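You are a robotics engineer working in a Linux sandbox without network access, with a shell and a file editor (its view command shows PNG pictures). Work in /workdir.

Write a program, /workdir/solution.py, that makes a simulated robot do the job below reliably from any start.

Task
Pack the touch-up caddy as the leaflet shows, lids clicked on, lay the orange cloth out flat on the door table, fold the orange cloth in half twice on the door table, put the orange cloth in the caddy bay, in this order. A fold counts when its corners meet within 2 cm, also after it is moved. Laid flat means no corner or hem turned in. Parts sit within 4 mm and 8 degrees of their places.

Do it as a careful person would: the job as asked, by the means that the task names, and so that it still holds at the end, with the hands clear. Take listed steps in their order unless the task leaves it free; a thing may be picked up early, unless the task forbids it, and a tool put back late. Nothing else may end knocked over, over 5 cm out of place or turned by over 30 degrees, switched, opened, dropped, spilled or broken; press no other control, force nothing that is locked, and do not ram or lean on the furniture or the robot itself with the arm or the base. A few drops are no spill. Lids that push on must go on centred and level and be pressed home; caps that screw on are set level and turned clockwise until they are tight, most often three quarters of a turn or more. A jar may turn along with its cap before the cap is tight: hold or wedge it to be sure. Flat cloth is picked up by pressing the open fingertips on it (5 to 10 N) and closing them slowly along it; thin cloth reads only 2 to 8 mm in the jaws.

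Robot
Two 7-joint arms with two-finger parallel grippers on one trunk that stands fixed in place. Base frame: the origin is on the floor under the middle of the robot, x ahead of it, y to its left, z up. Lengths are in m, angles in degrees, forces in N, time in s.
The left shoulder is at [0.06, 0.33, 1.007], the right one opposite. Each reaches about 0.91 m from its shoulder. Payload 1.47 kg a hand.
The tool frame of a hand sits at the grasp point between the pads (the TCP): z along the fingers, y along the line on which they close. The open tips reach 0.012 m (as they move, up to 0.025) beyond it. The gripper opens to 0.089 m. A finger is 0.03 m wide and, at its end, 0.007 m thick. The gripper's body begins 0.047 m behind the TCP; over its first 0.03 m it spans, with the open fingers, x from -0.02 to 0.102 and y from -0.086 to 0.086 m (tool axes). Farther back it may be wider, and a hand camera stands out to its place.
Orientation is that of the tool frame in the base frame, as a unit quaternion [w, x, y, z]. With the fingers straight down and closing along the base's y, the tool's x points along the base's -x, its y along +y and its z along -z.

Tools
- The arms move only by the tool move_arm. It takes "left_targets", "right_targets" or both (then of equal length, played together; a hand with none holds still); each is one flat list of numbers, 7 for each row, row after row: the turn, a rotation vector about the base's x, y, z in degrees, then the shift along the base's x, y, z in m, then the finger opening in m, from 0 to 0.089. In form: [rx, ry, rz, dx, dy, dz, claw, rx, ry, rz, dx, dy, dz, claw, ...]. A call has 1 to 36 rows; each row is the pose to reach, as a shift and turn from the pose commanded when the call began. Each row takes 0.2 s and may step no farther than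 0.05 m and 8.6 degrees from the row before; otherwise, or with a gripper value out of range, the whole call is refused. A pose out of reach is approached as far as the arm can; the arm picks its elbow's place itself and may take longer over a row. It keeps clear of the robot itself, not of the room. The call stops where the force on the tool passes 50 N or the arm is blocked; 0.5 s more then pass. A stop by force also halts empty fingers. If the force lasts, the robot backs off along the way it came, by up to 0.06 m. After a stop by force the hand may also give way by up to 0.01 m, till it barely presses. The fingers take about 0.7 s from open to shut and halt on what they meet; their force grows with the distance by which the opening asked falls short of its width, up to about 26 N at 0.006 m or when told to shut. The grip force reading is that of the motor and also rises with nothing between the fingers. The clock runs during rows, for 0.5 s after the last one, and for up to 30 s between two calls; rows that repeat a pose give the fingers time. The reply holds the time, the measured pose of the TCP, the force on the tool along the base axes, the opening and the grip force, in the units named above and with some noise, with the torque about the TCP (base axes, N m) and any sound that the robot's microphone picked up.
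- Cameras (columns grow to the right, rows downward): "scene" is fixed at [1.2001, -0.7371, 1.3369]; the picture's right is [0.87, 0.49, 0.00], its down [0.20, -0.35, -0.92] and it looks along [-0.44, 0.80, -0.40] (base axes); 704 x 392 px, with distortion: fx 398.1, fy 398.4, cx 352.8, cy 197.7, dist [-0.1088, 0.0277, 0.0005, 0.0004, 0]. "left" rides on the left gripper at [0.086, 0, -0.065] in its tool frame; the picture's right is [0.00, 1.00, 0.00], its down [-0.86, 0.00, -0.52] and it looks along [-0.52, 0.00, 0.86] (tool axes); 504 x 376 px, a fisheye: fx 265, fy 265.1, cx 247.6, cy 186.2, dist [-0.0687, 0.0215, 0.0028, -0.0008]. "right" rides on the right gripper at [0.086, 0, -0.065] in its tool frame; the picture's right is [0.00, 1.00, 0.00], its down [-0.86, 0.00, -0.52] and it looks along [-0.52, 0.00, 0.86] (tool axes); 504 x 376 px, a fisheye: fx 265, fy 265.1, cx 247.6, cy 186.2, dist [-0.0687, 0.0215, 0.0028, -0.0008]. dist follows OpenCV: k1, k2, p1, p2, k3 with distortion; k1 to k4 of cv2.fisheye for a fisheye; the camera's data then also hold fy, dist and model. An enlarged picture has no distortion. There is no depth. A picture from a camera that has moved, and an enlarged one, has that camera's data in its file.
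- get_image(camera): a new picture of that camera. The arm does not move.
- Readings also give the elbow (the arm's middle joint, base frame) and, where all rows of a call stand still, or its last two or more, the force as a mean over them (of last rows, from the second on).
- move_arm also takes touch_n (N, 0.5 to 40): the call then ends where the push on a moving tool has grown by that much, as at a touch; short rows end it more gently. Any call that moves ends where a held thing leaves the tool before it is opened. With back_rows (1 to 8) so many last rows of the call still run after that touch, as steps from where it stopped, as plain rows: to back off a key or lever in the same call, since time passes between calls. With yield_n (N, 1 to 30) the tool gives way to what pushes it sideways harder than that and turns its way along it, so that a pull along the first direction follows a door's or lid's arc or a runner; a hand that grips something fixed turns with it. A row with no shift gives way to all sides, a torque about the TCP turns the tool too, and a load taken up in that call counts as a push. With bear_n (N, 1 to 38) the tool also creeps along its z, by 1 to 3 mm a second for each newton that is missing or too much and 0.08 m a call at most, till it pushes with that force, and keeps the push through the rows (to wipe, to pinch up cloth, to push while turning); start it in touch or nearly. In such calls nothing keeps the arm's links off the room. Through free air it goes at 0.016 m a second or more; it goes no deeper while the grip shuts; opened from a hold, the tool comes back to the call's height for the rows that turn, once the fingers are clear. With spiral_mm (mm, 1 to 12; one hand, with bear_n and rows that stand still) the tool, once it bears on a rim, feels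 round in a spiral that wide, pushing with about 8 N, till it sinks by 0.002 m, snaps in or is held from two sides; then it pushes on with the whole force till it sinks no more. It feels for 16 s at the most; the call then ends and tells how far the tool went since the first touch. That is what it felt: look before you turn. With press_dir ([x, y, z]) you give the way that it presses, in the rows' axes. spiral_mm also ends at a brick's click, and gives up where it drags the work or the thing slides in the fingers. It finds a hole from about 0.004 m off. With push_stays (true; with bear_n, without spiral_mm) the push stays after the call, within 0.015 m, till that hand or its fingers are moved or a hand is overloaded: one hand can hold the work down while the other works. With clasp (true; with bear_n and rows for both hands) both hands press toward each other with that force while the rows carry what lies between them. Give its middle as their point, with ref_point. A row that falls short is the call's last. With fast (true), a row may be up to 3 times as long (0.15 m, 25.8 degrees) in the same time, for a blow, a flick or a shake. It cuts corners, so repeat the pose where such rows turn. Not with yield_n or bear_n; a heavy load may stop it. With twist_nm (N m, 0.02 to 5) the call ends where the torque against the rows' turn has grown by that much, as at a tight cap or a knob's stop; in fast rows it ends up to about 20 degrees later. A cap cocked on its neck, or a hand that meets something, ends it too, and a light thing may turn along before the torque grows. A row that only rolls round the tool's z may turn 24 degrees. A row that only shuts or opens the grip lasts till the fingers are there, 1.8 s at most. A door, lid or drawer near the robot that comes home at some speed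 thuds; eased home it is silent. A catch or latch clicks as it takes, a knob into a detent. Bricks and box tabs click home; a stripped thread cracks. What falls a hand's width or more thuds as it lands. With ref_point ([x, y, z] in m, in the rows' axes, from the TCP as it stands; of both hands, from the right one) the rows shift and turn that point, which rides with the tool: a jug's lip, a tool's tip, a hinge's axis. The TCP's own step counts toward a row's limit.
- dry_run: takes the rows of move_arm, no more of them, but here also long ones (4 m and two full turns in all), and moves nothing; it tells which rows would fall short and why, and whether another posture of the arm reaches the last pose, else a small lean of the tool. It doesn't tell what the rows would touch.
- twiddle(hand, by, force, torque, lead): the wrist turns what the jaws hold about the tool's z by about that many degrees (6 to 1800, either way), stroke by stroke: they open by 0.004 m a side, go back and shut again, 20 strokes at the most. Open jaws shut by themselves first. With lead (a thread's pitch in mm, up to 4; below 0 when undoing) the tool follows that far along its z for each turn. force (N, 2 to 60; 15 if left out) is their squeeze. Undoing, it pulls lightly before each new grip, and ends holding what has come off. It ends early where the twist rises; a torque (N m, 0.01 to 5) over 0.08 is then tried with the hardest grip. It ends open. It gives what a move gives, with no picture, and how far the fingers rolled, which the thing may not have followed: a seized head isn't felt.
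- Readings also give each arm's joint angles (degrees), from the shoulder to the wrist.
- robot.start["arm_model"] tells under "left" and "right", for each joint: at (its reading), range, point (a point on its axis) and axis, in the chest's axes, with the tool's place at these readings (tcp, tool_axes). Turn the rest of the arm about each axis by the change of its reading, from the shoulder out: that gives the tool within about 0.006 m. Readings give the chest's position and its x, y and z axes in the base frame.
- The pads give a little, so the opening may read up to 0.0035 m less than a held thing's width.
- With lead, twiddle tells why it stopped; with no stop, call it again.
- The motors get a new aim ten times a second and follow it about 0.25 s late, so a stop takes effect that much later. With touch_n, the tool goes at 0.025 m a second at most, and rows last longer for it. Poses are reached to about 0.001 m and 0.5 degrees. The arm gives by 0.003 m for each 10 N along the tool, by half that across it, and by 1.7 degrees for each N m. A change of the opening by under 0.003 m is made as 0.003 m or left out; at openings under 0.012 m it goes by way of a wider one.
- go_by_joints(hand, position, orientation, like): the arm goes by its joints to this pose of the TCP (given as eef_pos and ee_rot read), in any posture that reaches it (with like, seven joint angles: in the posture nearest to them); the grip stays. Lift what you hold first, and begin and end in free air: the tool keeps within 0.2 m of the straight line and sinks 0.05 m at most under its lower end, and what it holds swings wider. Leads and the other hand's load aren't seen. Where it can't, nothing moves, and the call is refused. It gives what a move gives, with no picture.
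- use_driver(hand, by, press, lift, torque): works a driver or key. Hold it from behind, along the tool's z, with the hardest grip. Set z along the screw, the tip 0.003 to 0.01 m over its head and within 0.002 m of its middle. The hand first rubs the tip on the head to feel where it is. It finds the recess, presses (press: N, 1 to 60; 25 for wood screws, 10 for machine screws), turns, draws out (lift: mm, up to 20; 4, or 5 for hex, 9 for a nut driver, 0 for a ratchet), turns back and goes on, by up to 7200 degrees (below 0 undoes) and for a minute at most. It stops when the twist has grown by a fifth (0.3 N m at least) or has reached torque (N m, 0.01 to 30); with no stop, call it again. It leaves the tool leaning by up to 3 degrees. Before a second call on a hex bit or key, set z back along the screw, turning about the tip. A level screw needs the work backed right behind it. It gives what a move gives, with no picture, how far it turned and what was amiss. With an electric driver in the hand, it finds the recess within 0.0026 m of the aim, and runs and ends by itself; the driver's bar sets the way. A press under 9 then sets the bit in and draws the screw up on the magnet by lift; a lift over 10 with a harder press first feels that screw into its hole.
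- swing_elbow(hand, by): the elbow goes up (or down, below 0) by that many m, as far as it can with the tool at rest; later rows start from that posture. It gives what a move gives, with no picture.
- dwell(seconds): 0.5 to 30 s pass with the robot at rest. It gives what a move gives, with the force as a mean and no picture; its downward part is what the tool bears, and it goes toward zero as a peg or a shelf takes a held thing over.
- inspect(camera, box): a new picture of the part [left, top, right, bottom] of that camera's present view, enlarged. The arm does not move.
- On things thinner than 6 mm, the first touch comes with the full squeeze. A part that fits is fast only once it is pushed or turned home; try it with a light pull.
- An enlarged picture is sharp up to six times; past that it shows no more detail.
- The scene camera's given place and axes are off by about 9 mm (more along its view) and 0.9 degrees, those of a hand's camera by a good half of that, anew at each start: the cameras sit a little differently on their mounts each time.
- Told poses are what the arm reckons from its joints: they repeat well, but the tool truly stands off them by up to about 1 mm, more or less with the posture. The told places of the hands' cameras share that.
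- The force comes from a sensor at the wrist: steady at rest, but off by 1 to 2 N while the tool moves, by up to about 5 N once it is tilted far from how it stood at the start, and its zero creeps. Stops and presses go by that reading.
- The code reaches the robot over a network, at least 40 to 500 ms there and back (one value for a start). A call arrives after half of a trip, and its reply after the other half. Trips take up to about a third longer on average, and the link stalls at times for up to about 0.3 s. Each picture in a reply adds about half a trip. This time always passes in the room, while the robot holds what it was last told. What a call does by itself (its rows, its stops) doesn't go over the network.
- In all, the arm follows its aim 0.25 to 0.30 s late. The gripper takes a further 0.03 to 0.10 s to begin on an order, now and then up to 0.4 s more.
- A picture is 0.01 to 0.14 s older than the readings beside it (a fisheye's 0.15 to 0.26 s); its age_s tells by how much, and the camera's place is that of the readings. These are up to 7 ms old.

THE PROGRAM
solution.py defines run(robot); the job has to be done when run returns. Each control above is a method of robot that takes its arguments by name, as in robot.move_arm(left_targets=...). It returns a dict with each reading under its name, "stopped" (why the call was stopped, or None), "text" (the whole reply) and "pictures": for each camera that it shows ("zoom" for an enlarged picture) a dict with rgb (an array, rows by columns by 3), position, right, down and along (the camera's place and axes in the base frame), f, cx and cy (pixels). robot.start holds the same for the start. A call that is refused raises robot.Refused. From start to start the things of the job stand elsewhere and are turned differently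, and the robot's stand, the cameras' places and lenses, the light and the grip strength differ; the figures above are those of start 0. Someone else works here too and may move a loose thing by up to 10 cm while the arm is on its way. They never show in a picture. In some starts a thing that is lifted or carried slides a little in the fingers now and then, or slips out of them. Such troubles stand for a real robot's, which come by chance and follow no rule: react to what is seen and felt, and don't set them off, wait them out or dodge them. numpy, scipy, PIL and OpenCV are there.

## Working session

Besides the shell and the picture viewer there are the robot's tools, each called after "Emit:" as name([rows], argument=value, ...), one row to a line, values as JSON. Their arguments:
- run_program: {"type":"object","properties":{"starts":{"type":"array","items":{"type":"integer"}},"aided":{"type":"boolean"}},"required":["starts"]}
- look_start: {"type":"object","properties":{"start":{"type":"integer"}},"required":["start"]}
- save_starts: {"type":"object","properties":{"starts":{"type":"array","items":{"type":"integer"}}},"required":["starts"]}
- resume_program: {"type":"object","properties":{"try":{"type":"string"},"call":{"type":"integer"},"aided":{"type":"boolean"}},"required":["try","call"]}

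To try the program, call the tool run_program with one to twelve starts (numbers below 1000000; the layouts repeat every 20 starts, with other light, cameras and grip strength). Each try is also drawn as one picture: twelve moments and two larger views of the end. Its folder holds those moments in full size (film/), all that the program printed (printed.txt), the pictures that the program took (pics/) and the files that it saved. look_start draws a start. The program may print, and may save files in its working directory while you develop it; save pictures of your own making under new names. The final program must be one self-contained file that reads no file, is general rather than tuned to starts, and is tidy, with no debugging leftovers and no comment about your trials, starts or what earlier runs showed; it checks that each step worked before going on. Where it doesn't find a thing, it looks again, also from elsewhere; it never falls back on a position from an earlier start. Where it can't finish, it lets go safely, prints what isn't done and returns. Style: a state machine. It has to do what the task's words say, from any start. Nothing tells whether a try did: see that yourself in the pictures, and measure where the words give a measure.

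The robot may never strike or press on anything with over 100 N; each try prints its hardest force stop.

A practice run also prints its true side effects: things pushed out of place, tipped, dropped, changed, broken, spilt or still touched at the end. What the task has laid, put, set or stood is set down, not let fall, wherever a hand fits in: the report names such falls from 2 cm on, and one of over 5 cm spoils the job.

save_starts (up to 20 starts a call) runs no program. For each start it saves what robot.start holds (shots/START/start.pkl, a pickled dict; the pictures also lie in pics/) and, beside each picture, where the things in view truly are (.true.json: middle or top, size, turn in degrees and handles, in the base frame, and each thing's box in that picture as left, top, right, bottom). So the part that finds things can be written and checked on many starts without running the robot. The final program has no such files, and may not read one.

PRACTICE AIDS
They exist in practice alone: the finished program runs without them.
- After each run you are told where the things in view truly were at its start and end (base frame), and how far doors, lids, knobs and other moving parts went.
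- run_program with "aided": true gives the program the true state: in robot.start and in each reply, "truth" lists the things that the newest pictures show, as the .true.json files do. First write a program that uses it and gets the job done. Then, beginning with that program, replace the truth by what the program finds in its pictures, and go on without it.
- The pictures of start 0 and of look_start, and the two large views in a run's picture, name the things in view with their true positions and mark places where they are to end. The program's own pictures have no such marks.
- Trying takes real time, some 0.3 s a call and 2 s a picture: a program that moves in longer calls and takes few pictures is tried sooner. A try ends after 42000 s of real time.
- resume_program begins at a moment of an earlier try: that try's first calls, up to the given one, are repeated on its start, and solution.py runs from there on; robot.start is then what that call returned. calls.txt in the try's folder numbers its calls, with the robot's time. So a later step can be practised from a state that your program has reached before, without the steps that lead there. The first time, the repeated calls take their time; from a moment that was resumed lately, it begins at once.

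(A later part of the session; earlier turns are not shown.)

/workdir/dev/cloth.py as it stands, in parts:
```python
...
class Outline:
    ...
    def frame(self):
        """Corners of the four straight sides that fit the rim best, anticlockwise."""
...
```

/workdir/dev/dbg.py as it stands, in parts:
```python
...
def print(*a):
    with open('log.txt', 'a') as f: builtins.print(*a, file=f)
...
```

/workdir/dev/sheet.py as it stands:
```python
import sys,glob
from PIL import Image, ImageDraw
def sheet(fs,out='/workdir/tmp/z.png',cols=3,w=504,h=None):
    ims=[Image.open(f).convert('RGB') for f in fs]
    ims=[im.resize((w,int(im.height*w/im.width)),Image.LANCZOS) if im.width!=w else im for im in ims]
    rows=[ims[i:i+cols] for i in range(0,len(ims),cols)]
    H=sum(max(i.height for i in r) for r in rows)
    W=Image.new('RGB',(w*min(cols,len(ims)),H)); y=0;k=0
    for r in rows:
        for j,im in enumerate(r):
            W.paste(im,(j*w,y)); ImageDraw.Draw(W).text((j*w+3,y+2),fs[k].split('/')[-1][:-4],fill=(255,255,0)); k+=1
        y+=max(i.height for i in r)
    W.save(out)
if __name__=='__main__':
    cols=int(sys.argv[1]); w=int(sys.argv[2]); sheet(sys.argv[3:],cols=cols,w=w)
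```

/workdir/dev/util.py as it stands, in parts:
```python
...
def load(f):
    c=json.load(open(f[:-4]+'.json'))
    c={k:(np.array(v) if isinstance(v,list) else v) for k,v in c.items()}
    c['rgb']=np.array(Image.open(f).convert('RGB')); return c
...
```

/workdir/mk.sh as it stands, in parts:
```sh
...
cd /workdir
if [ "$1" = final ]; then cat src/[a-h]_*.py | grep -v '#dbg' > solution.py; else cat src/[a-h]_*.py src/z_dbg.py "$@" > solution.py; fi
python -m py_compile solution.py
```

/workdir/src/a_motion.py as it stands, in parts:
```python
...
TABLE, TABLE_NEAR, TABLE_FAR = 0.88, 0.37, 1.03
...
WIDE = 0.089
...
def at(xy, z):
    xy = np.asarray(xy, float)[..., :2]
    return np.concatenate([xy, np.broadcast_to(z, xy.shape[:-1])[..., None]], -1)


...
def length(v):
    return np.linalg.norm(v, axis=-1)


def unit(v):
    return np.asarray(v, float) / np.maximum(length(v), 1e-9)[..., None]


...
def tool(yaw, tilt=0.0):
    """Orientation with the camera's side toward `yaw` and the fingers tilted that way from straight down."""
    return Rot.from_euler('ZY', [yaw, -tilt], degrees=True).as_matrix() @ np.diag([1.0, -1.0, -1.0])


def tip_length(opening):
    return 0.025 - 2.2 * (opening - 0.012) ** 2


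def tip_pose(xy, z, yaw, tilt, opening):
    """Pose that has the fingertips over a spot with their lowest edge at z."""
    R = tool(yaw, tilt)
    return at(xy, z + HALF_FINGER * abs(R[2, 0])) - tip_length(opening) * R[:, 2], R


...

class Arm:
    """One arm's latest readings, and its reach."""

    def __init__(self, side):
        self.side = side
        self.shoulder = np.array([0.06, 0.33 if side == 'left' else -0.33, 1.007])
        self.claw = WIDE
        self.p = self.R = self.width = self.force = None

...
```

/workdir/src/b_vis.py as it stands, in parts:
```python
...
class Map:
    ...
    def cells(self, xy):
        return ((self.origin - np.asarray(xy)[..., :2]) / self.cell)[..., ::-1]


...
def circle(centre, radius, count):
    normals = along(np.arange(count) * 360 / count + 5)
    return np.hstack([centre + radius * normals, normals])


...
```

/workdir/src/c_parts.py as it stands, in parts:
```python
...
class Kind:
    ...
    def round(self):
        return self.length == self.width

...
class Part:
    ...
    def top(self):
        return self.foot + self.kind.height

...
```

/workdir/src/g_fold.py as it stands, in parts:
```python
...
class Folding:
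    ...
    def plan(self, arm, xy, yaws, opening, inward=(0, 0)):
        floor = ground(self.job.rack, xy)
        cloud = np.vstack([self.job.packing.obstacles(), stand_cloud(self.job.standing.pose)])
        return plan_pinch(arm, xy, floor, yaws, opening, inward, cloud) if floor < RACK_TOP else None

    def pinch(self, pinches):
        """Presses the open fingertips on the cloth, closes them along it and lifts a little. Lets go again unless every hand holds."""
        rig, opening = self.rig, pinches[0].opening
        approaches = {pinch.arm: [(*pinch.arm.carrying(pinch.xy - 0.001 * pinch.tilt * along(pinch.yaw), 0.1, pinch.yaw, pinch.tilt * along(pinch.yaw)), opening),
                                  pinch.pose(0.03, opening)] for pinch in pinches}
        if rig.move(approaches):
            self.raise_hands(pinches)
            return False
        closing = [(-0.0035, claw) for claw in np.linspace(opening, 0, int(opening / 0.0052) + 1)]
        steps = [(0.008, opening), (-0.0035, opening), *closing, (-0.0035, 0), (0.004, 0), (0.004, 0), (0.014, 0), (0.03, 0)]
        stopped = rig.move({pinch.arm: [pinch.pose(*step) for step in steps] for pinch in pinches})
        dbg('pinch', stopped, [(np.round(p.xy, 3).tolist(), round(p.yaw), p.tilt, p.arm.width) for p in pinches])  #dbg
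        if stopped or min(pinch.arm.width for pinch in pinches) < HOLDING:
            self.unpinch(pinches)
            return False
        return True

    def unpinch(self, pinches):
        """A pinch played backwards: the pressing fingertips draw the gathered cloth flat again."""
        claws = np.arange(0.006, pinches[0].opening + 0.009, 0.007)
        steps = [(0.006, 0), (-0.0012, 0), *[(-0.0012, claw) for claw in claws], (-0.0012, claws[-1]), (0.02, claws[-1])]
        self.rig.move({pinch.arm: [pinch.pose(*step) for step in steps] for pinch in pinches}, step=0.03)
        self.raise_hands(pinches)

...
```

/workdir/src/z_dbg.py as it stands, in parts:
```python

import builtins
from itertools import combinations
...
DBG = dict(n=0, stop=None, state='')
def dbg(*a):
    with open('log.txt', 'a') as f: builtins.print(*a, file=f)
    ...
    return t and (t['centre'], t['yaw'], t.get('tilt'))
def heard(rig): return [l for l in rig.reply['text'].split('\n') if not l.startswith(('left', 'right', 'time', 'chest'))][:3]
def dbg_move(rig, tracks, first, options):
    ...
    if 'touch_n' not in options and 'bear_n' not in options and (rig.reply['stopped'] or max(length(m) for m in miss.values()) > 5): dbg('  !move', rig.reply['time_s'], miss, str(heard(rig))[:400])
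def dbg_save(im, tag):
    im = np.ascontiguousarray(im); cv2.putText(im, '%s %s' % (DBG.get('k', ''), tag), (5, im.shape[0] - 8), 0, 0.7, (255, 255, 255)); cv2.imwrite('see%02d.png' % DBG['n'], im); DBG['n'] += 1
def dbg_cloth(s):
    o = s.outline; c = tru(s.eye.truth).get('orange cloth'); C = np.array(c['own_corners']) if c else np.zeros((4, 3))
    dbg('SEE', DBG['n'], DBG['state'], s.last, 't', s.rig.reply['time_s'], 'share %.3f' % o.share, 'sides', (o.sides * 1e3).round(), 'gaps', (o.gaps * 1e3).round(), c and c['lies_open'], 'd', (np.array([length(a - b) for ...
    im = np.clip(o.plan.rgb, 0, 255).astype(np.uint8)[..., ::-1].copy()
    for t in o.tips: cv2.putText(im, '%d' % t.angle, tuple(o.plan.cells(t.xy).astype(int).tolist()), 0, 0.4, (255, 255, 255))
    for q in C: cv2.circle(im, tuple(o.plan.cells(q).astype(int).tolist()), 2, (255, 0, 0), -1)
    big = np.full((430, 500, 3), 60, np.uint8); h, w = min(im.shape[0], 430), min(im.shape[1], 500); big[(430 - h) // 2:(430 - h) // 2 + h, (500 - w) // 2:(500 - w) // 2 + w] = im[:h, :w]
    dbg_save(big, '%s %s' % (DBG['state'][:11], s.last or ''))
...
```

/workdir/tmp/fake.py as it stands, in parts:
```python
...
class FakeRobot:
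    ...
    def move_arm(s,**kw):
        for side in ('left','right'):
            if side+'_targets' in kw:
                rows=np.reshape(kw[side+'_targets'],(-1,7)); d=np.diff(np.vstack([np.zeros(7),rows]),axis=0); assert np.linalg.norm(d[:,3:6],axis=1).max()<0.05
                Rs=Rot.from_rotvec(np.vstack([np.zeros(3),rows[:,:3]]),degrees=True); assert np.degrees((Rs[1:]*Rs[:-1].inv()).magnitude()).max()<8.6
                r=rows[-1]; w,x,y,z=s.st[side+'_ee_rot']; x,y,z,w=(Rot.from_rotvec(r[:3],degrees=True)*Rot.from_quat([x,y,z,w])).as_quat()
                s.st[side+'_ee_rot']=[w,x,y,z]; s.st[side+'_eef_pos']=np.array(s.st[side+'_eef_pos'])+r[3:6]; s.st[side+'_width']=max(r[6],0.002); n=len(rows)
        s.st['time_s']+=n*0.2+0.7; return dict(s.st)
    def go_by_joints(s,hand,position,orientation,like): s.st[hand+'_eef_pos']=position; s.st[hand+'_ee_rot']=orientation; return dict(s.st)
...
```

Emit:
resume_program(try="runs/023_start29", call=99)

```text
start 29: the program ran to its end; ended at 139 s after 9 calls; force stops 0; side effects: none; picture: runs/024_start29/film.png
truly, at the start (base frame, m): white touch-up jar middle [0.47, 0.648, 0.906], turned 90.0 degrees; white wax stick middle [0.59, 0.58, 0.892], turned 90.0 degrees; sage touch-up jar middle [0.47, 0.512, 0.906], turned 90.0 degrees; sage wax stick middle [0.59, 0.648, 0.892], turned 90.0 degrees; walnut touch-up jar middle [0.47, 0.58, 0.906], turned 90.0 degrees; walnut wax stick middle [0.59, 0.512, 0.892], turned 90.0 degrees; stain marker middle [0.5, 0.546, 0.921], turned 90.0 degrees; jar lid middle [0.53, 0.512, 0.891], turned 90.0 degrees; jar lid middle [0.53, 0.58, 0.891], turned 90.0 degrees; jar lid middle [0.53, 0.648, 0.891], turned 90.0 degrees; orange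 cloth middle [0.695, 0.285, 0.899], its own corners [[0.718, 0.25, 0.881], [0.773, 0.331, 0.889], [0.709, 0.373, 0.901], [0.618, 0.168, 0.908]], 32% lying open; door table top [0.7, 0.4, 0.88], turned 90.0 degrees; caddy bay top [0.53, 0.58, 0.885], turned 90.0 degrees; leaflet middle [0.537, -0.015, 1.013], turned 92.0 degrees; touch-up caddy middle [0.57, 0.58, 0.892], turned 90.0 degrees
truly, at the end (base frame, m): white touch-up jar middle [0.47, 0.648, 0.906], turned 90.0 degrees; white wax stick middle [0.7, 0.51, 0.905], turned 90.0 degrees; sage touch-up jar middle [0.47, 0.512, 0.906], turned 90.0 degrees; sage wax stick middle [0.7, 0.581, 0.905], turned 90.0 degrees; walnut touch-up jar middle [0.47, 0.58, 0.906], turned 90.0 degrees; walnut wax stick middle [0.59, 0.512, 0.892], turned 90.0 degrees; stain marker middle [0.5, 0.546, 0.921], turned 90.0 degrees; jar lid middle [0.53, 0.512, 0.891], turned 90.0 degrees; jar lid middle [0.53, 0.58, 0.891], turned 90.0 degrees; jar lid middle [0.53, 0.648, 0.891], turned 90.0 degrees; orange cloth middle [0.695, 0.285, 0.899], its own corners [[0.718, 0.25, 0.881], [0.773, 0.331, 0.889], [0.709, 0.373, 0.901], [0.618, 0.168, 0.908]], 32% lying open; door table top [0.7, 0.4, 0.88], turned 90.0 degrees; caddy bay top [0.53, 0.58, 0.885], turned 90.0 degrees; touch-up caddy middle [0.57, 0.58, 0.892], turned 90.0 degrees; teal t-shirt middle [0.556, -0.352, 0.918], its own corners (two of the hem, then the upper outer ends) [[0.637, -0.364, 0.882], [0.548, -0.379, 0.881], [0.537, -0.252, 0.881], [0.61, -0.427, 0.882]], the middle of its top edge [0.468, -0.292, 0.882], 16% lying open; leaflet middle [0.537, -0.015, 1.013], turned 92.0 degrees
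e: [-0.9, 0.9, 1.1] | left_torque: [-0.12, -0.05, -0.08] | left_width: 0.07 | left_gripper_force: 0.0 | left_joint angles: [-27.8, 61.3, 12.0, 26.6, -4.0, 65.3, -13.7] | left_elbow: [0.3139, 0.4521, 1.103] | left hand out of reach, approached as far as the arm can: row 8 (row 8: the arm is stretched; short by 0.041 m and 0.0 degrees) | right_eef_pos: [0.33, -0.2504, 1.1999] | right_ee_rot: [-0.002, 0.966, 0.0, 0.26] | right_contact_force: [0.5, -0.3, -0.3] | right_torque: [0.02, 0.02, 0.03] | right_width: 0.0888 | right_gripper_force: 0.1 | right_joint angles: [31.0, -55.7, -1.5, 130.5, -15.9, 78.8, 29.2] | right_elbow: [-0.1209, -0.4399, 1.216] | left joints allow a turn about the tool's z of: [160.0, -190.0] | chest position: [0.0, 0.0, 1.0069] | chest axes: [[1.0, 0.0,
G time_s: 137.9 | left_eef_pos: [0.7963, 0.6423, 1.0175] | left_ee_rot: [-0.021, 0.966, 0.084, 0.242] | left_contact_force: [-0.9, 1.1, 0.5] | left_torque: [-0.16, -0.09, -0.08] | left_width: 0.07 | left_gripper_force: 0.1 | left_joint angles: [-27.4, 61.7, 11.4, 24.8, -3.5, 66.5, -13.8] | left_elbow: [0.315, 0.4509, 1.1009] | left hand out of reach, approached as far as the arm can: row 1 (row 1: the arm is stretched; short by 0.019 m and 0.0 degrees) | right_eef_pos: [0.33, -0.2504, 1.1998] | right_ee_rot: [-0.001, 0.966, 0.0, 0.26] | right_contact_force: [0.5, -0.2, -0.2] | right_torque: [0.01, 0.04, 0.02] | right_width: 0.0888 | right_gripper_force: 0.2 | right_joint angles: [31.0, -55.7, -1.5, 130.5, -15.9, 78.8, 29.2] | right_elbow: [-0.1209, -0.4399, 1.216] | left joints allow a turn about the tool's z of: [160.0, -190.0] | chest position: [0.0, 0.0, 1.0069] | chest axes: [[1.0, 0.0
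H time_s: 139.4 | left_eef_pos: [0.7456, 0.6424, 1.0173] | left_ee_rot: [-0.021, 0.966, 0.085, 0.243] | left_contact_force: [-0.9, 1.1, 0.6] | left_torque: [-0.15, -0.06, -0.09] | left_width: 0.07 | left_gripper_force: 0.0 | left_joint angles: [-34.7, 38.8, 13.4, 65.3, -1.0, 49.4, -15.6] | left_elbow: [0.2509, 0.4472, 1.203] | right_eef_pos: [0.33, -0.2503, 1.1998] | right_ee_rot: [-0.001, 0.966, 0.0, 0.26] | right_contact_force: [0.6, -0.3, -0.2] | right_torque: [0.03, 0.04, 0.02] | right_width: 0.0888 | right_gripper_force: 0.0 | right_joint angles: [31.0, -55.7, -1.5, 130.5, -15.9, 78.8, 29.2] | right_elbow: [-0.1209, -0.4399, 1.216] | left joints allow a turn about the tool's z of: [170.0, -210.0] | chest position: [0.0, 0.0, 1.0069] | chest axes: [[1.0, 0.0, 0.0], [0.0, 1.0, 0.0], [0.0, 0.0, 1.0]]
```

```bash
cd /workdir; sed -E 's/\| right_[^|]*//g; s/\| chest[^|]*//g; s/\| left_(torque|contact|gripper|width|ee_rot)[^|]*//g' runs/024_start29/printed.txt | grep -v "^right\|^chest" | cut -c1-520
```

```text
time_s: 123.5
left_eef_pos: [0.7001, 0.5784, 0.9596]
left_ee_rot: [-0.02, 0.706, 0.708, 0.016]
left_contact_force: [-0.4, 0.0, 0.0]
left_torque: [0.0, -0.06, -0.01]
left_width: 0.0204
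left_gripper_force: 0.1
left_joint angles: [-15.2, 51.2, -12.1, 43.2, 6.5, 85.4, 66.9]
left_elbow: [0.3081, 0.409, 1.151]
left joints allow a turn about the tool's z of: [250.0, -110.0]
[-15.2, 51.2, -12.1, 43.2, 6.5, 85.4, 66.9] [0.3081, 0.409, 1.151]
A time_s: 127.8 | left_eef_pos: [0.6557, 0.5723, 1.0123] | left_joint angles: [-18.3, 13.9, -5.7, 102.6, 12.7, 36.6, -21.8] | left_elbow: [0.173, 0.3729, 1.2789] | left joints allow a turn about the tool's z of: [160.0, -220.0] 
every row is in reach
B time_s: 130.0 | left_eef_pos: [0.5457, 0.5014, 1.0129] | left_joint angles: [-16.1, -10.2, -4.5, 130.7, 8.6, 32.3, -17.3] | left_elbow: [0.0589, 0.3339, 1.305] | left joints allow a turn about the tool's z of: [160.0, -200.0] 
C time_s: 131.1 | left_eef_pos: [0.5452, 0.5021, 1.0627] | left_joint angles: [-16.5, -12.6, -4.4, 124.7, 7.0, 40.6, -15.6] | left_elbow: [0.0471, 0.3299, 1.3039] | left joints allow a turn about the tool's z of: [200.0, -200.0] 
D time_s: 132.5 | left_eef_pos: [0.5002, 0.5805, 1.1957] | left_joint angles: [-41.1, -8.8, 4.6, 96.8, 16.2, 71.9, -38.8] | left_elbow: [0.0677, 0.3311, 1.305] 
E time_s: 134.3 | left_eef_pos: [0.5447, 0.5012, 1.0112] | left_joint angles: [-35.7, -10.5, 14.5, 130.8, 14.0, 32.7, -20.7] | left_elbow: [0.065, 0.3172, 1.3039] | left joints allow a turn about the tool's z of: [160.0, -230.0] 
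F time_s: 136.9 | left_eef_pos: [0.7975, 0.6428, 1.0116] | left_joint angles: [-27.8, 61.3, 12.0, 26.6, -4.0, 65.3, -13.7] | left_elbow: [0.3139, 0.4521, 1.103] | left hand out of reach, approached as far as the arm can: row 8 (row 8: the arm is stretched; short by 0.041 m and 0.0 degrees) | left joints allow a turn about the tool's z of: [160.0, -190.0] 
G time_s: 137.9 | left_eef_pos: [0.7963, 0.6423, 1.0175] | left_joint angles: [-27.4, 61.7, 11.4, 24.8, -3.5, 66.5, -13.8] | left_elbow: [0.315, 0.4509, 1.1009] | left hand out of reach, approached as far as the arm can: row 1 (row 1: the arm is stretched; short by 0.019 m and 0.0 degrees) | left joints allow a turn about the tool's z of: [160.0, -190.0] 
H time_s: 139.4 | left_eef_pos: [0.7456, 0.6424, 1.0173] | left_joint angles: [-34.7, 38.8, 13.4, 65.3, -1.0, 49.4, -15.6] | left_elbow: [0.2509, 0.4472, 1.203] | left joints allow a turn about the tool's z of: [170.0, -210.0] 
```

View /workdir/runs/023_start29/film.png

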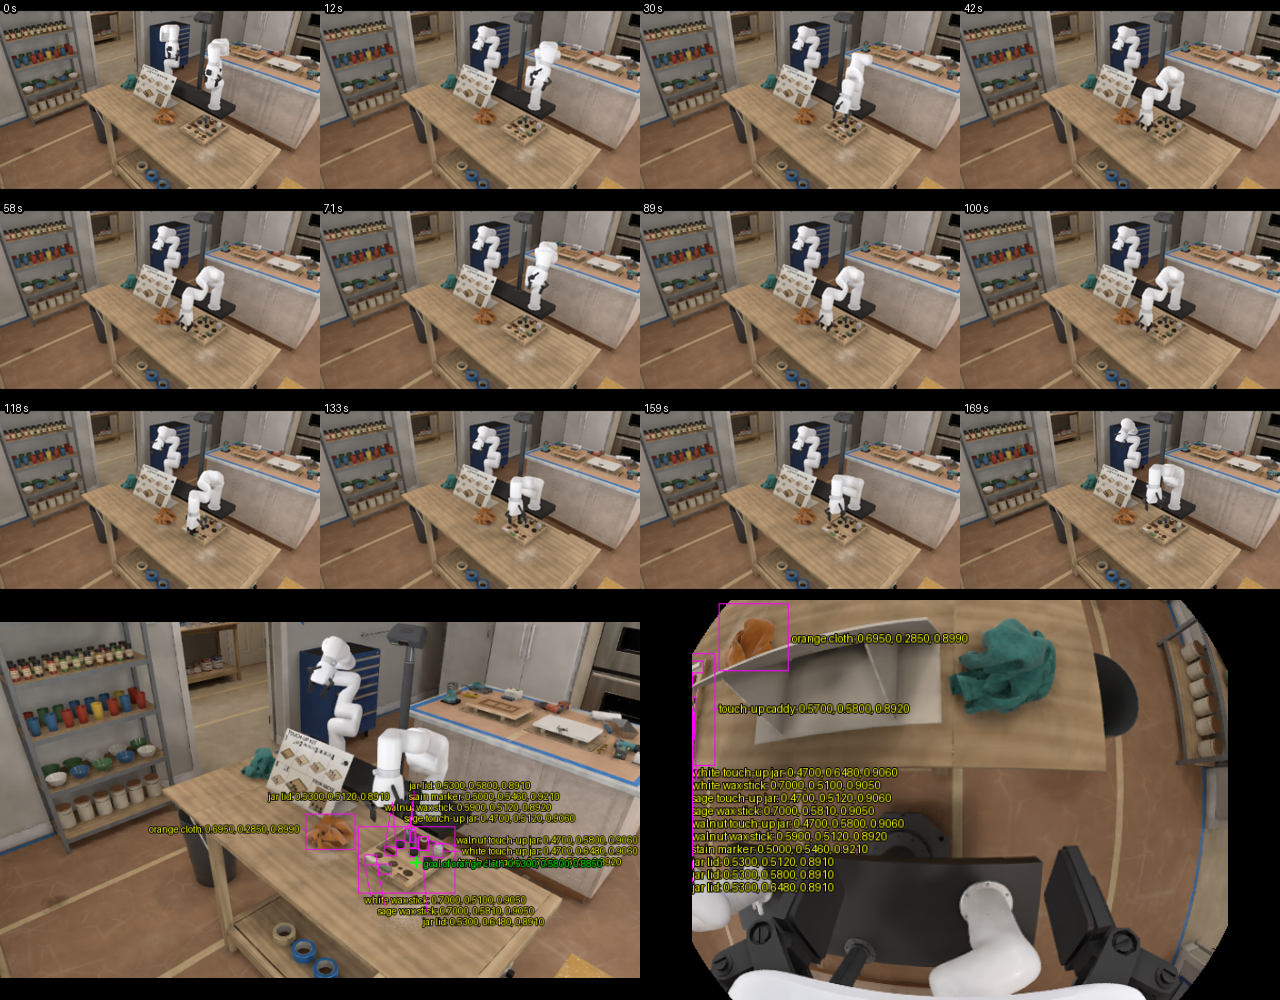

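```bash
cd /workdir; cat runs/024_start29/calls.txt | tail -12; ls runs/023_start29/film; python - <<'E'
import pickle,numpy as np
s=pickle.load(open('shots/9/start.pkl','rb')); m=s['arm_model']['left']
for k,v in m.items(): print(k,np.round(v,3).tolist())
print(s['text'])
E
```

```text
97 120.0 s move_arm
98 121.3 s move_arm
99 123.5 s move_arm
100 127.8 s move_arm
101 127.8 s dry_run
102 130.0 s move_arm
103 131.1 s move_arm
104 132.5 s go_by_joints
105 134.3 s move_arm
106 136.9 s move_arm
107 137.9 s move_arm
108 139.4 s move_arm
00_0s.png
01_12s.png
02_30s.png
03_42s.png
04_58s.png
05_71s.png
06_89s.png
07_100s.png
08_118s.png
09_133s.png
10_159s.png
11_169s.png
at [-46.28, -35.11, 20.82, 115.24, 11.93, 97.75, 152.75]
range [[-175.0, 175.0], [-116.0, 118.0], [-175.0, 175.0], [-3.0, 181.0], [-175.0, 175.0], [-95.0, 178.0], [-175.0, 175.0]]
point [[0.06, 0.33, 0.0], [0.06, 0.33, 0.0], [-0.056, 0.208, 0.24], [-0.015, 0.224, 0.268], [0.284, 0.361, 0.39], [0.284, 0.361, 0.39], [0.352, 0.396, 0.293]]
axis [[0.0, 0.0, -1.0], [-0.723, 0.691, 0.0], [0.398, 0.416, -0.818], [-0.474, 0.856, 0.204], [-0.88, -0.455, -0.137], [-0.459, 0.888, -0.0], [-0.002, -0.001, 1.0]]Traceback (most recent call last):
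  File "<stdin>", line 3, in <module>
    return _wrapfunc(a, 'round', decimals=decimals, out=out)
    return _wrapit(obj, method, *args, **kwds)
    result = getattr(arr, method)(*args, **kwds)
numpy._core._exceptions._UFuncOutputCastingError: Cannot cast ufunc 'multiply' output from dtype('float64') to dtype('bool') with casting rule 'same_kind'
```

```bash
cd /workdir
python dev/sheet.py 5 390 runs/023_start22/see0[2-6].png runs/023_start25/see0[2-6].png runs/023_start39/see0[5-9].png runs/023_start30/see0[2-6].png
```

```text
(no output)
```

View /workdir/tmp/z.png

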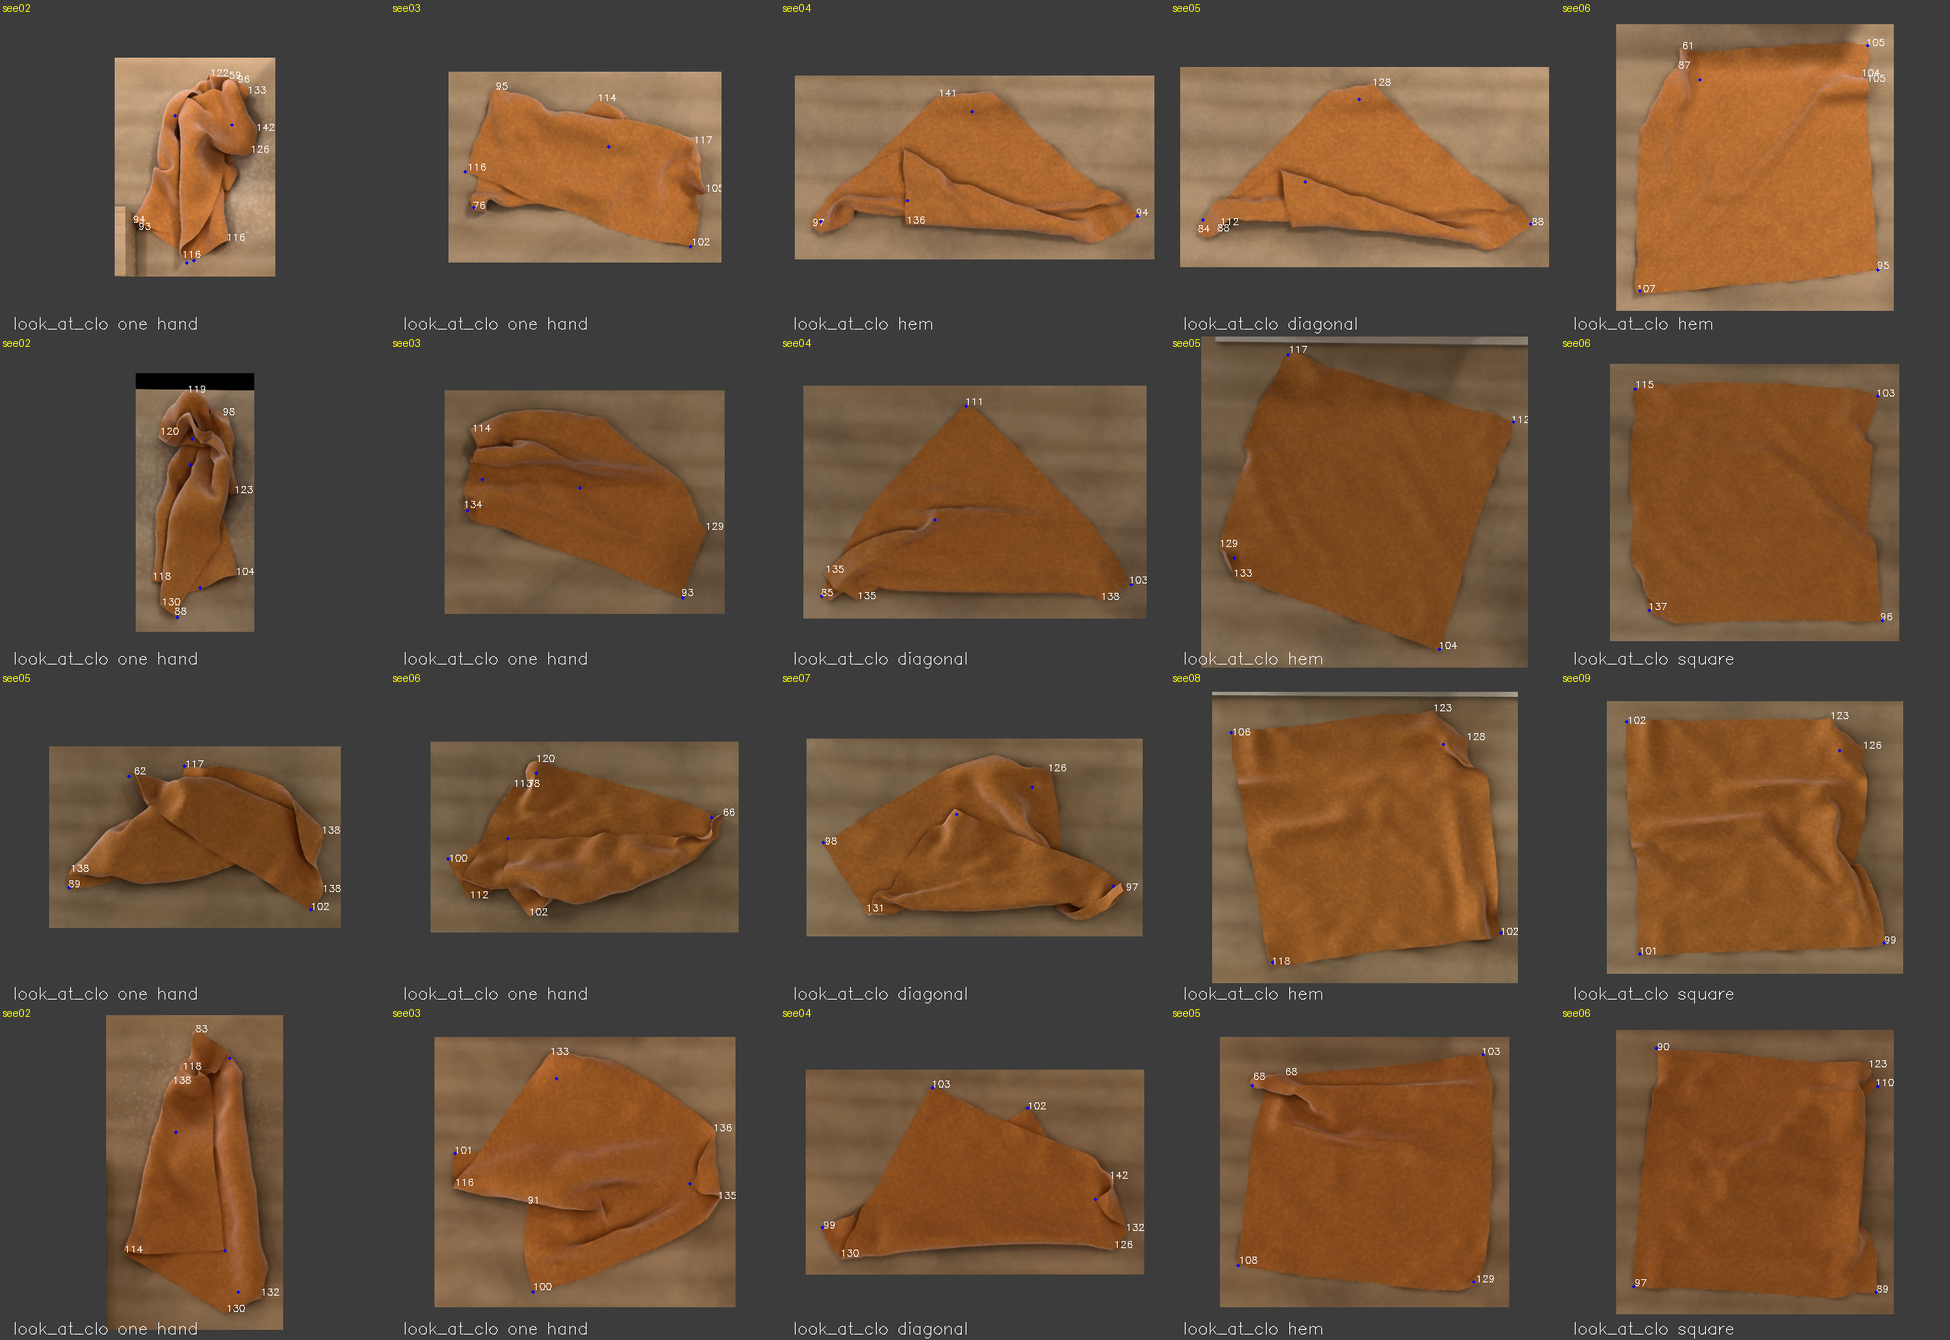

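```bash
cd /workdir; cp -r src src_023; python - <<'E'
import re
f='src/a_motion.py'; s=open(f).read()
i=s.index('class Arm:')
s=s[:i]+'''def rows_between(first, last, step, turn_step):
    """Evenly spaced rows that lead from one row to another; a row holds (position, orientation, opening) for each arm."""
    legs = [(q - p, Rot.from_matrix(S @ R.T).as_rotvec(degrees=True), wide - claw) for (p, R, claw), (q, S, wide) in zip(first, last)]
    count = int(np.ceil(max(max(length(shift) / step, length(turn) / turn_step, 1) for shift, turn, _ in legs)))
    return [[(p + s * shift, Rot.from_rotvec(s * turn, degrees=True).as_matrix() @ R, claw + s * widening)
             for (p, R, claw), (shift, turn, widening) in zip(first, legs)] for s in np.arange(1, count + 1) / count]


def leaning(lean):
    """The turn that makes upright fingers point by so many degrees along x and y."""
    return Rot.from_rotvec([lean[1], -lean[0], 0], degrees=True).as_matrix()


def carrying(xy, height, yaw, lean=(0.0, 0.0)):
    """Pose with the shut fingertips that high over the table."""
    R = leaning(lean) @ tool(yaw)
    return at(xy, TABLE + height) - tip_length(0) * R[:, 2], R


class Arm:
    """One arm's latest readings, and its reach."""

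    def __init__(self, side):
        self.side = side
        self.shoulder = np.array([0.06, 0.33 if side == 'left' else -0.33, 1.007])
        self.claw = WIDE
        self.p = self.R = self.width = self.force = self.joints = None

    def read(self, reply):
        w, x, y, z = reply[self.side + '_ee_rot']
        self.p, self.R = np.array(reply[self.side + '_eef_pos']), Rot.from_quat([x, y, z, w]).as_matrix()
        self.width, self.force = reply[self.side + '_width'], np.array(reply[self.side + '_contact_force'])
        self.joints = reply[self.side + '_joint angles']

    def reaches(self, p, R, stretch=0.63):
        to_wrist = p - 0.247 * R[:, 2] - self.shoulder
        ahead = to_wrist @ R[:, 2]
        return np.hypot(ahead, np.sqrt(to_wrist @ to_wrist - ahead ** 2) - 0.076) < stretch

    def least_tilt(self, xy, z, yaw):
        """The least tilt with which the fingertips reach a spot; 90 if there is none."""
        return next((tilt for tilt in np.arange(0, 60, 2.0) if self.reaches(*tip_pose(xy, z, yaw, tilt, 0.03))), 90.0)

    def within_reach(self, p, R, claw):
        """The pose itself, or with the least outward lean about the fingertips that lets the arm reach it."""
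        tips = p + tip_length(claw) * R[:, 2]
        for lean in range(70):
            leant = leaning(lean * unit(tips[:2] - self.shoulder[:2])) @ R
            if self.reaches(tips - tip_length(claw) * leant[:, 2], leant, 0.642):
                return tips - tip_length(claw) * leant[:, 2], leant, claw
        return p, R, claw


class Rig:
    """Moves the arms through poses of the base frame."""

    def __init__(self, robot):
        self.robot = robot
        self.arms = self.left, self.right = Arm('left'), Arm('right')
        self.reply = None
        self.read(robot.start)

    def read(self, reply):
        self.reply = reply
        for arm in self.arms:
            arm.read(reply)
        return reply['stopped']

    def move(self, plans, step=0.045, still=0, **options):
        """Each arm of `plans` passes its equally many goals (position, orientation[, opening]), where None keeps a value. Returns why it stopped, if so."""
        aim = [(arm.p, arm.R, arm.claw) for arm in plans]
        track = [aim]
        for goals in zip(*plans.values()):
            last, aim = aim, [[old if new is None else new for old, new in zip(pose, (*goal, None))] for pose, goal in zip(aim, goals)]
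            for row in rows_between(last, aim, step, 8):
                track += rows_between(track[-1], [arm.within_reach(*pose) for arm, pose in zip(plans, row)], 0.048, 8.4)
        track = track[1:] + track[-1:] * still
        for first in range(0, len(track), 36):
            part, rows = dict(zip(plans, zip(*track[first:first + 36]))), {}
            for arm, poses in part.items():
                arm.claw = poses[-1][2]
                rows[arm.side + '_targets'] = [float(v) for p, R, claw in poses for v in (
                    *Rot.from_matrix(R @ arm.R.T).as_rotvec(degrees=True), *(p - arm.p), np.clip(claw, 0, WIDE))]
            stopped = self.read(self.robot.move_arm(**rows, **options))
            dbg_move(self, part, options)  #dbg
            if stopped:
                return stopped
            if 'bear_n' not in options and any(length(arm.p - poses[-1][0]) > 0.012 for arm, poses in part.items()):
                return 'fell short'
        return None

    def go(self, arm, *goals, **options):
        return self.move({arm: goals}, **options)

    def swing(self, arm, p, R, like):
        x, y, z, w = Rot.from_matrix(R).as_quat()
        return self.read(self.robot.go_by_joints(hand=arm.side, position=[float(v) for v in p], orientation=[w, x, y, z], like=like))

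    def raise_elbow(self, arm):
        """With the hand in free air, brings an elbow that has wandered to one side back on top."""
        base, shoulder, roll, elbow, _, wrist, hand = arm.joints
        if abs(roll) > 22:
            dbg('  elbow', arm.side, arm.joints)  #dbg
            self.swing(arm, arm.p, arm.R, [base + roll, shoulder, 0, elbow, 0, wrist, hand])
            dbg('  ->', arm.joints)  #dbg
'''
s=s.replace("arm.claw) for arm in plans]","arm.claw) for arm in plans]")
open(f,'w').write(s)

f='src/z_dbg.py'; s=open(f).read()
a=s.index('def heard'); b=s.index('def dbg_save')
s=s[:a]+'''def heard(rig): return [l.replace('the force on the tool changed by as much as was asked; ', 'TOUCH').replace("the commanded pose now lies on the row's line, as far along as the tool got", '').replace('stopped in ', '') for l in rig.reply['text'].split('\\n') if not l.startswith(('left_', 'right_', 'time', 'chest', 'left joints', 'right joints', 'hardest', 'stops so'))][:3]
def dbg_move(rig, part, options):
    miss = {a.side: ((a.p - t[-1][0]) * 1e3).round() for a, t in part.items()}
    with open('joints.txt', 'a') as f: builtins.print(rig.reply['time_s'], DBG['state'], *[(a.side[0], a.p, np.round(a.joints).astype(int).tolist()) for a in part], heard(rig) or '', file=f)
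    if 'touch_n' not in options and 'bear_n' not in options and (rig.reply['stopped'] or max(length(m) for m in miss.values()) > 5): dbg('  !move', rig.reply['time_s'], miss, str(heard(rig))[:400])
'''+s[b:]
s=s.replace("""    for q in C: cv2.circle(im, tuple(o.plan.cells(q).astype(int).tolist()), 2, (255, 0, 0), -1)
""","""    for k, q in enumerate(C): cv2.circle(im, tuple(o.plan.cells(q).astype(int).tolist()), 2, (255, 0, 0), -1); cv2.putText(im, 'abcd'[k], tuple((o.plan.cells(q + 0.012 * at(unit(o.middle - q[:2]), 0)) + (-4, 4)).astype(int).tolist()), 0, 0.45, (255, 60, 0))
    with open('outlines.pkl', 'ab') as f: pickle.dump(dict(n=DBG['n'], rgb=o.plan.rgb.astype(np.uint8), origin=o.plan.origin, wood=s.job.wood, C=C, last=s.last), f)
""").replace('import builtins','import builtins, pickle')
open(f,'w').write(s)
E
sed -i 's/arm\.carrying(/carrying(/g; s/pinch\.carrying/carrying/g' src/g_fold.py; grep -n "carrying" src/g_fold.py | cut -c1-140
```

```text
133:        approaches = {pinch.arm: [(*carrying(pinch.xy - 0.001 * pinch.tilt * along(pinch.yaw), 0.1, pinch.yaw, pinch.tilt * along(pinch.
188:        self.rig.go(arm, carrying(arm.p[:2], 0.15, heading(arm.R[:, 0])), carrying((arm.p[:2] + start) / 2, 0.46, 0), carrying(start, 0.
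189:        self.rig.go(arm, carrying(start + 0.02 * way, 0.4, 0), carrying(end - 0.07 * way, 0.035, 0), carrying(end, 0.008, 0), step=0.04)
259:        return {arm: carrying(xy, height, angle + yaw, (max(lean[0], 250 * (xy[0] - 0.66)), lean[1]))
384:        rig.go(arm, carrying(arm.p[:2] + (0.6 * drop, 0), 0.8 * drop, 90, (20, 0)), carrying(lifted, drop + 0.03, 90), step=0.025)
386:        rig.go(arm, *[carrying(lifted + share * (start - lifted), drop + 0.03, 90 + share * (rack[2] - 90)) for share in (1 / 3, 2 / 3, 
389:        rig.go(arm, *[carrying(end - back * way, height, rack[2], -lean * way) for back, height, lean in lay], step=0.02)
```

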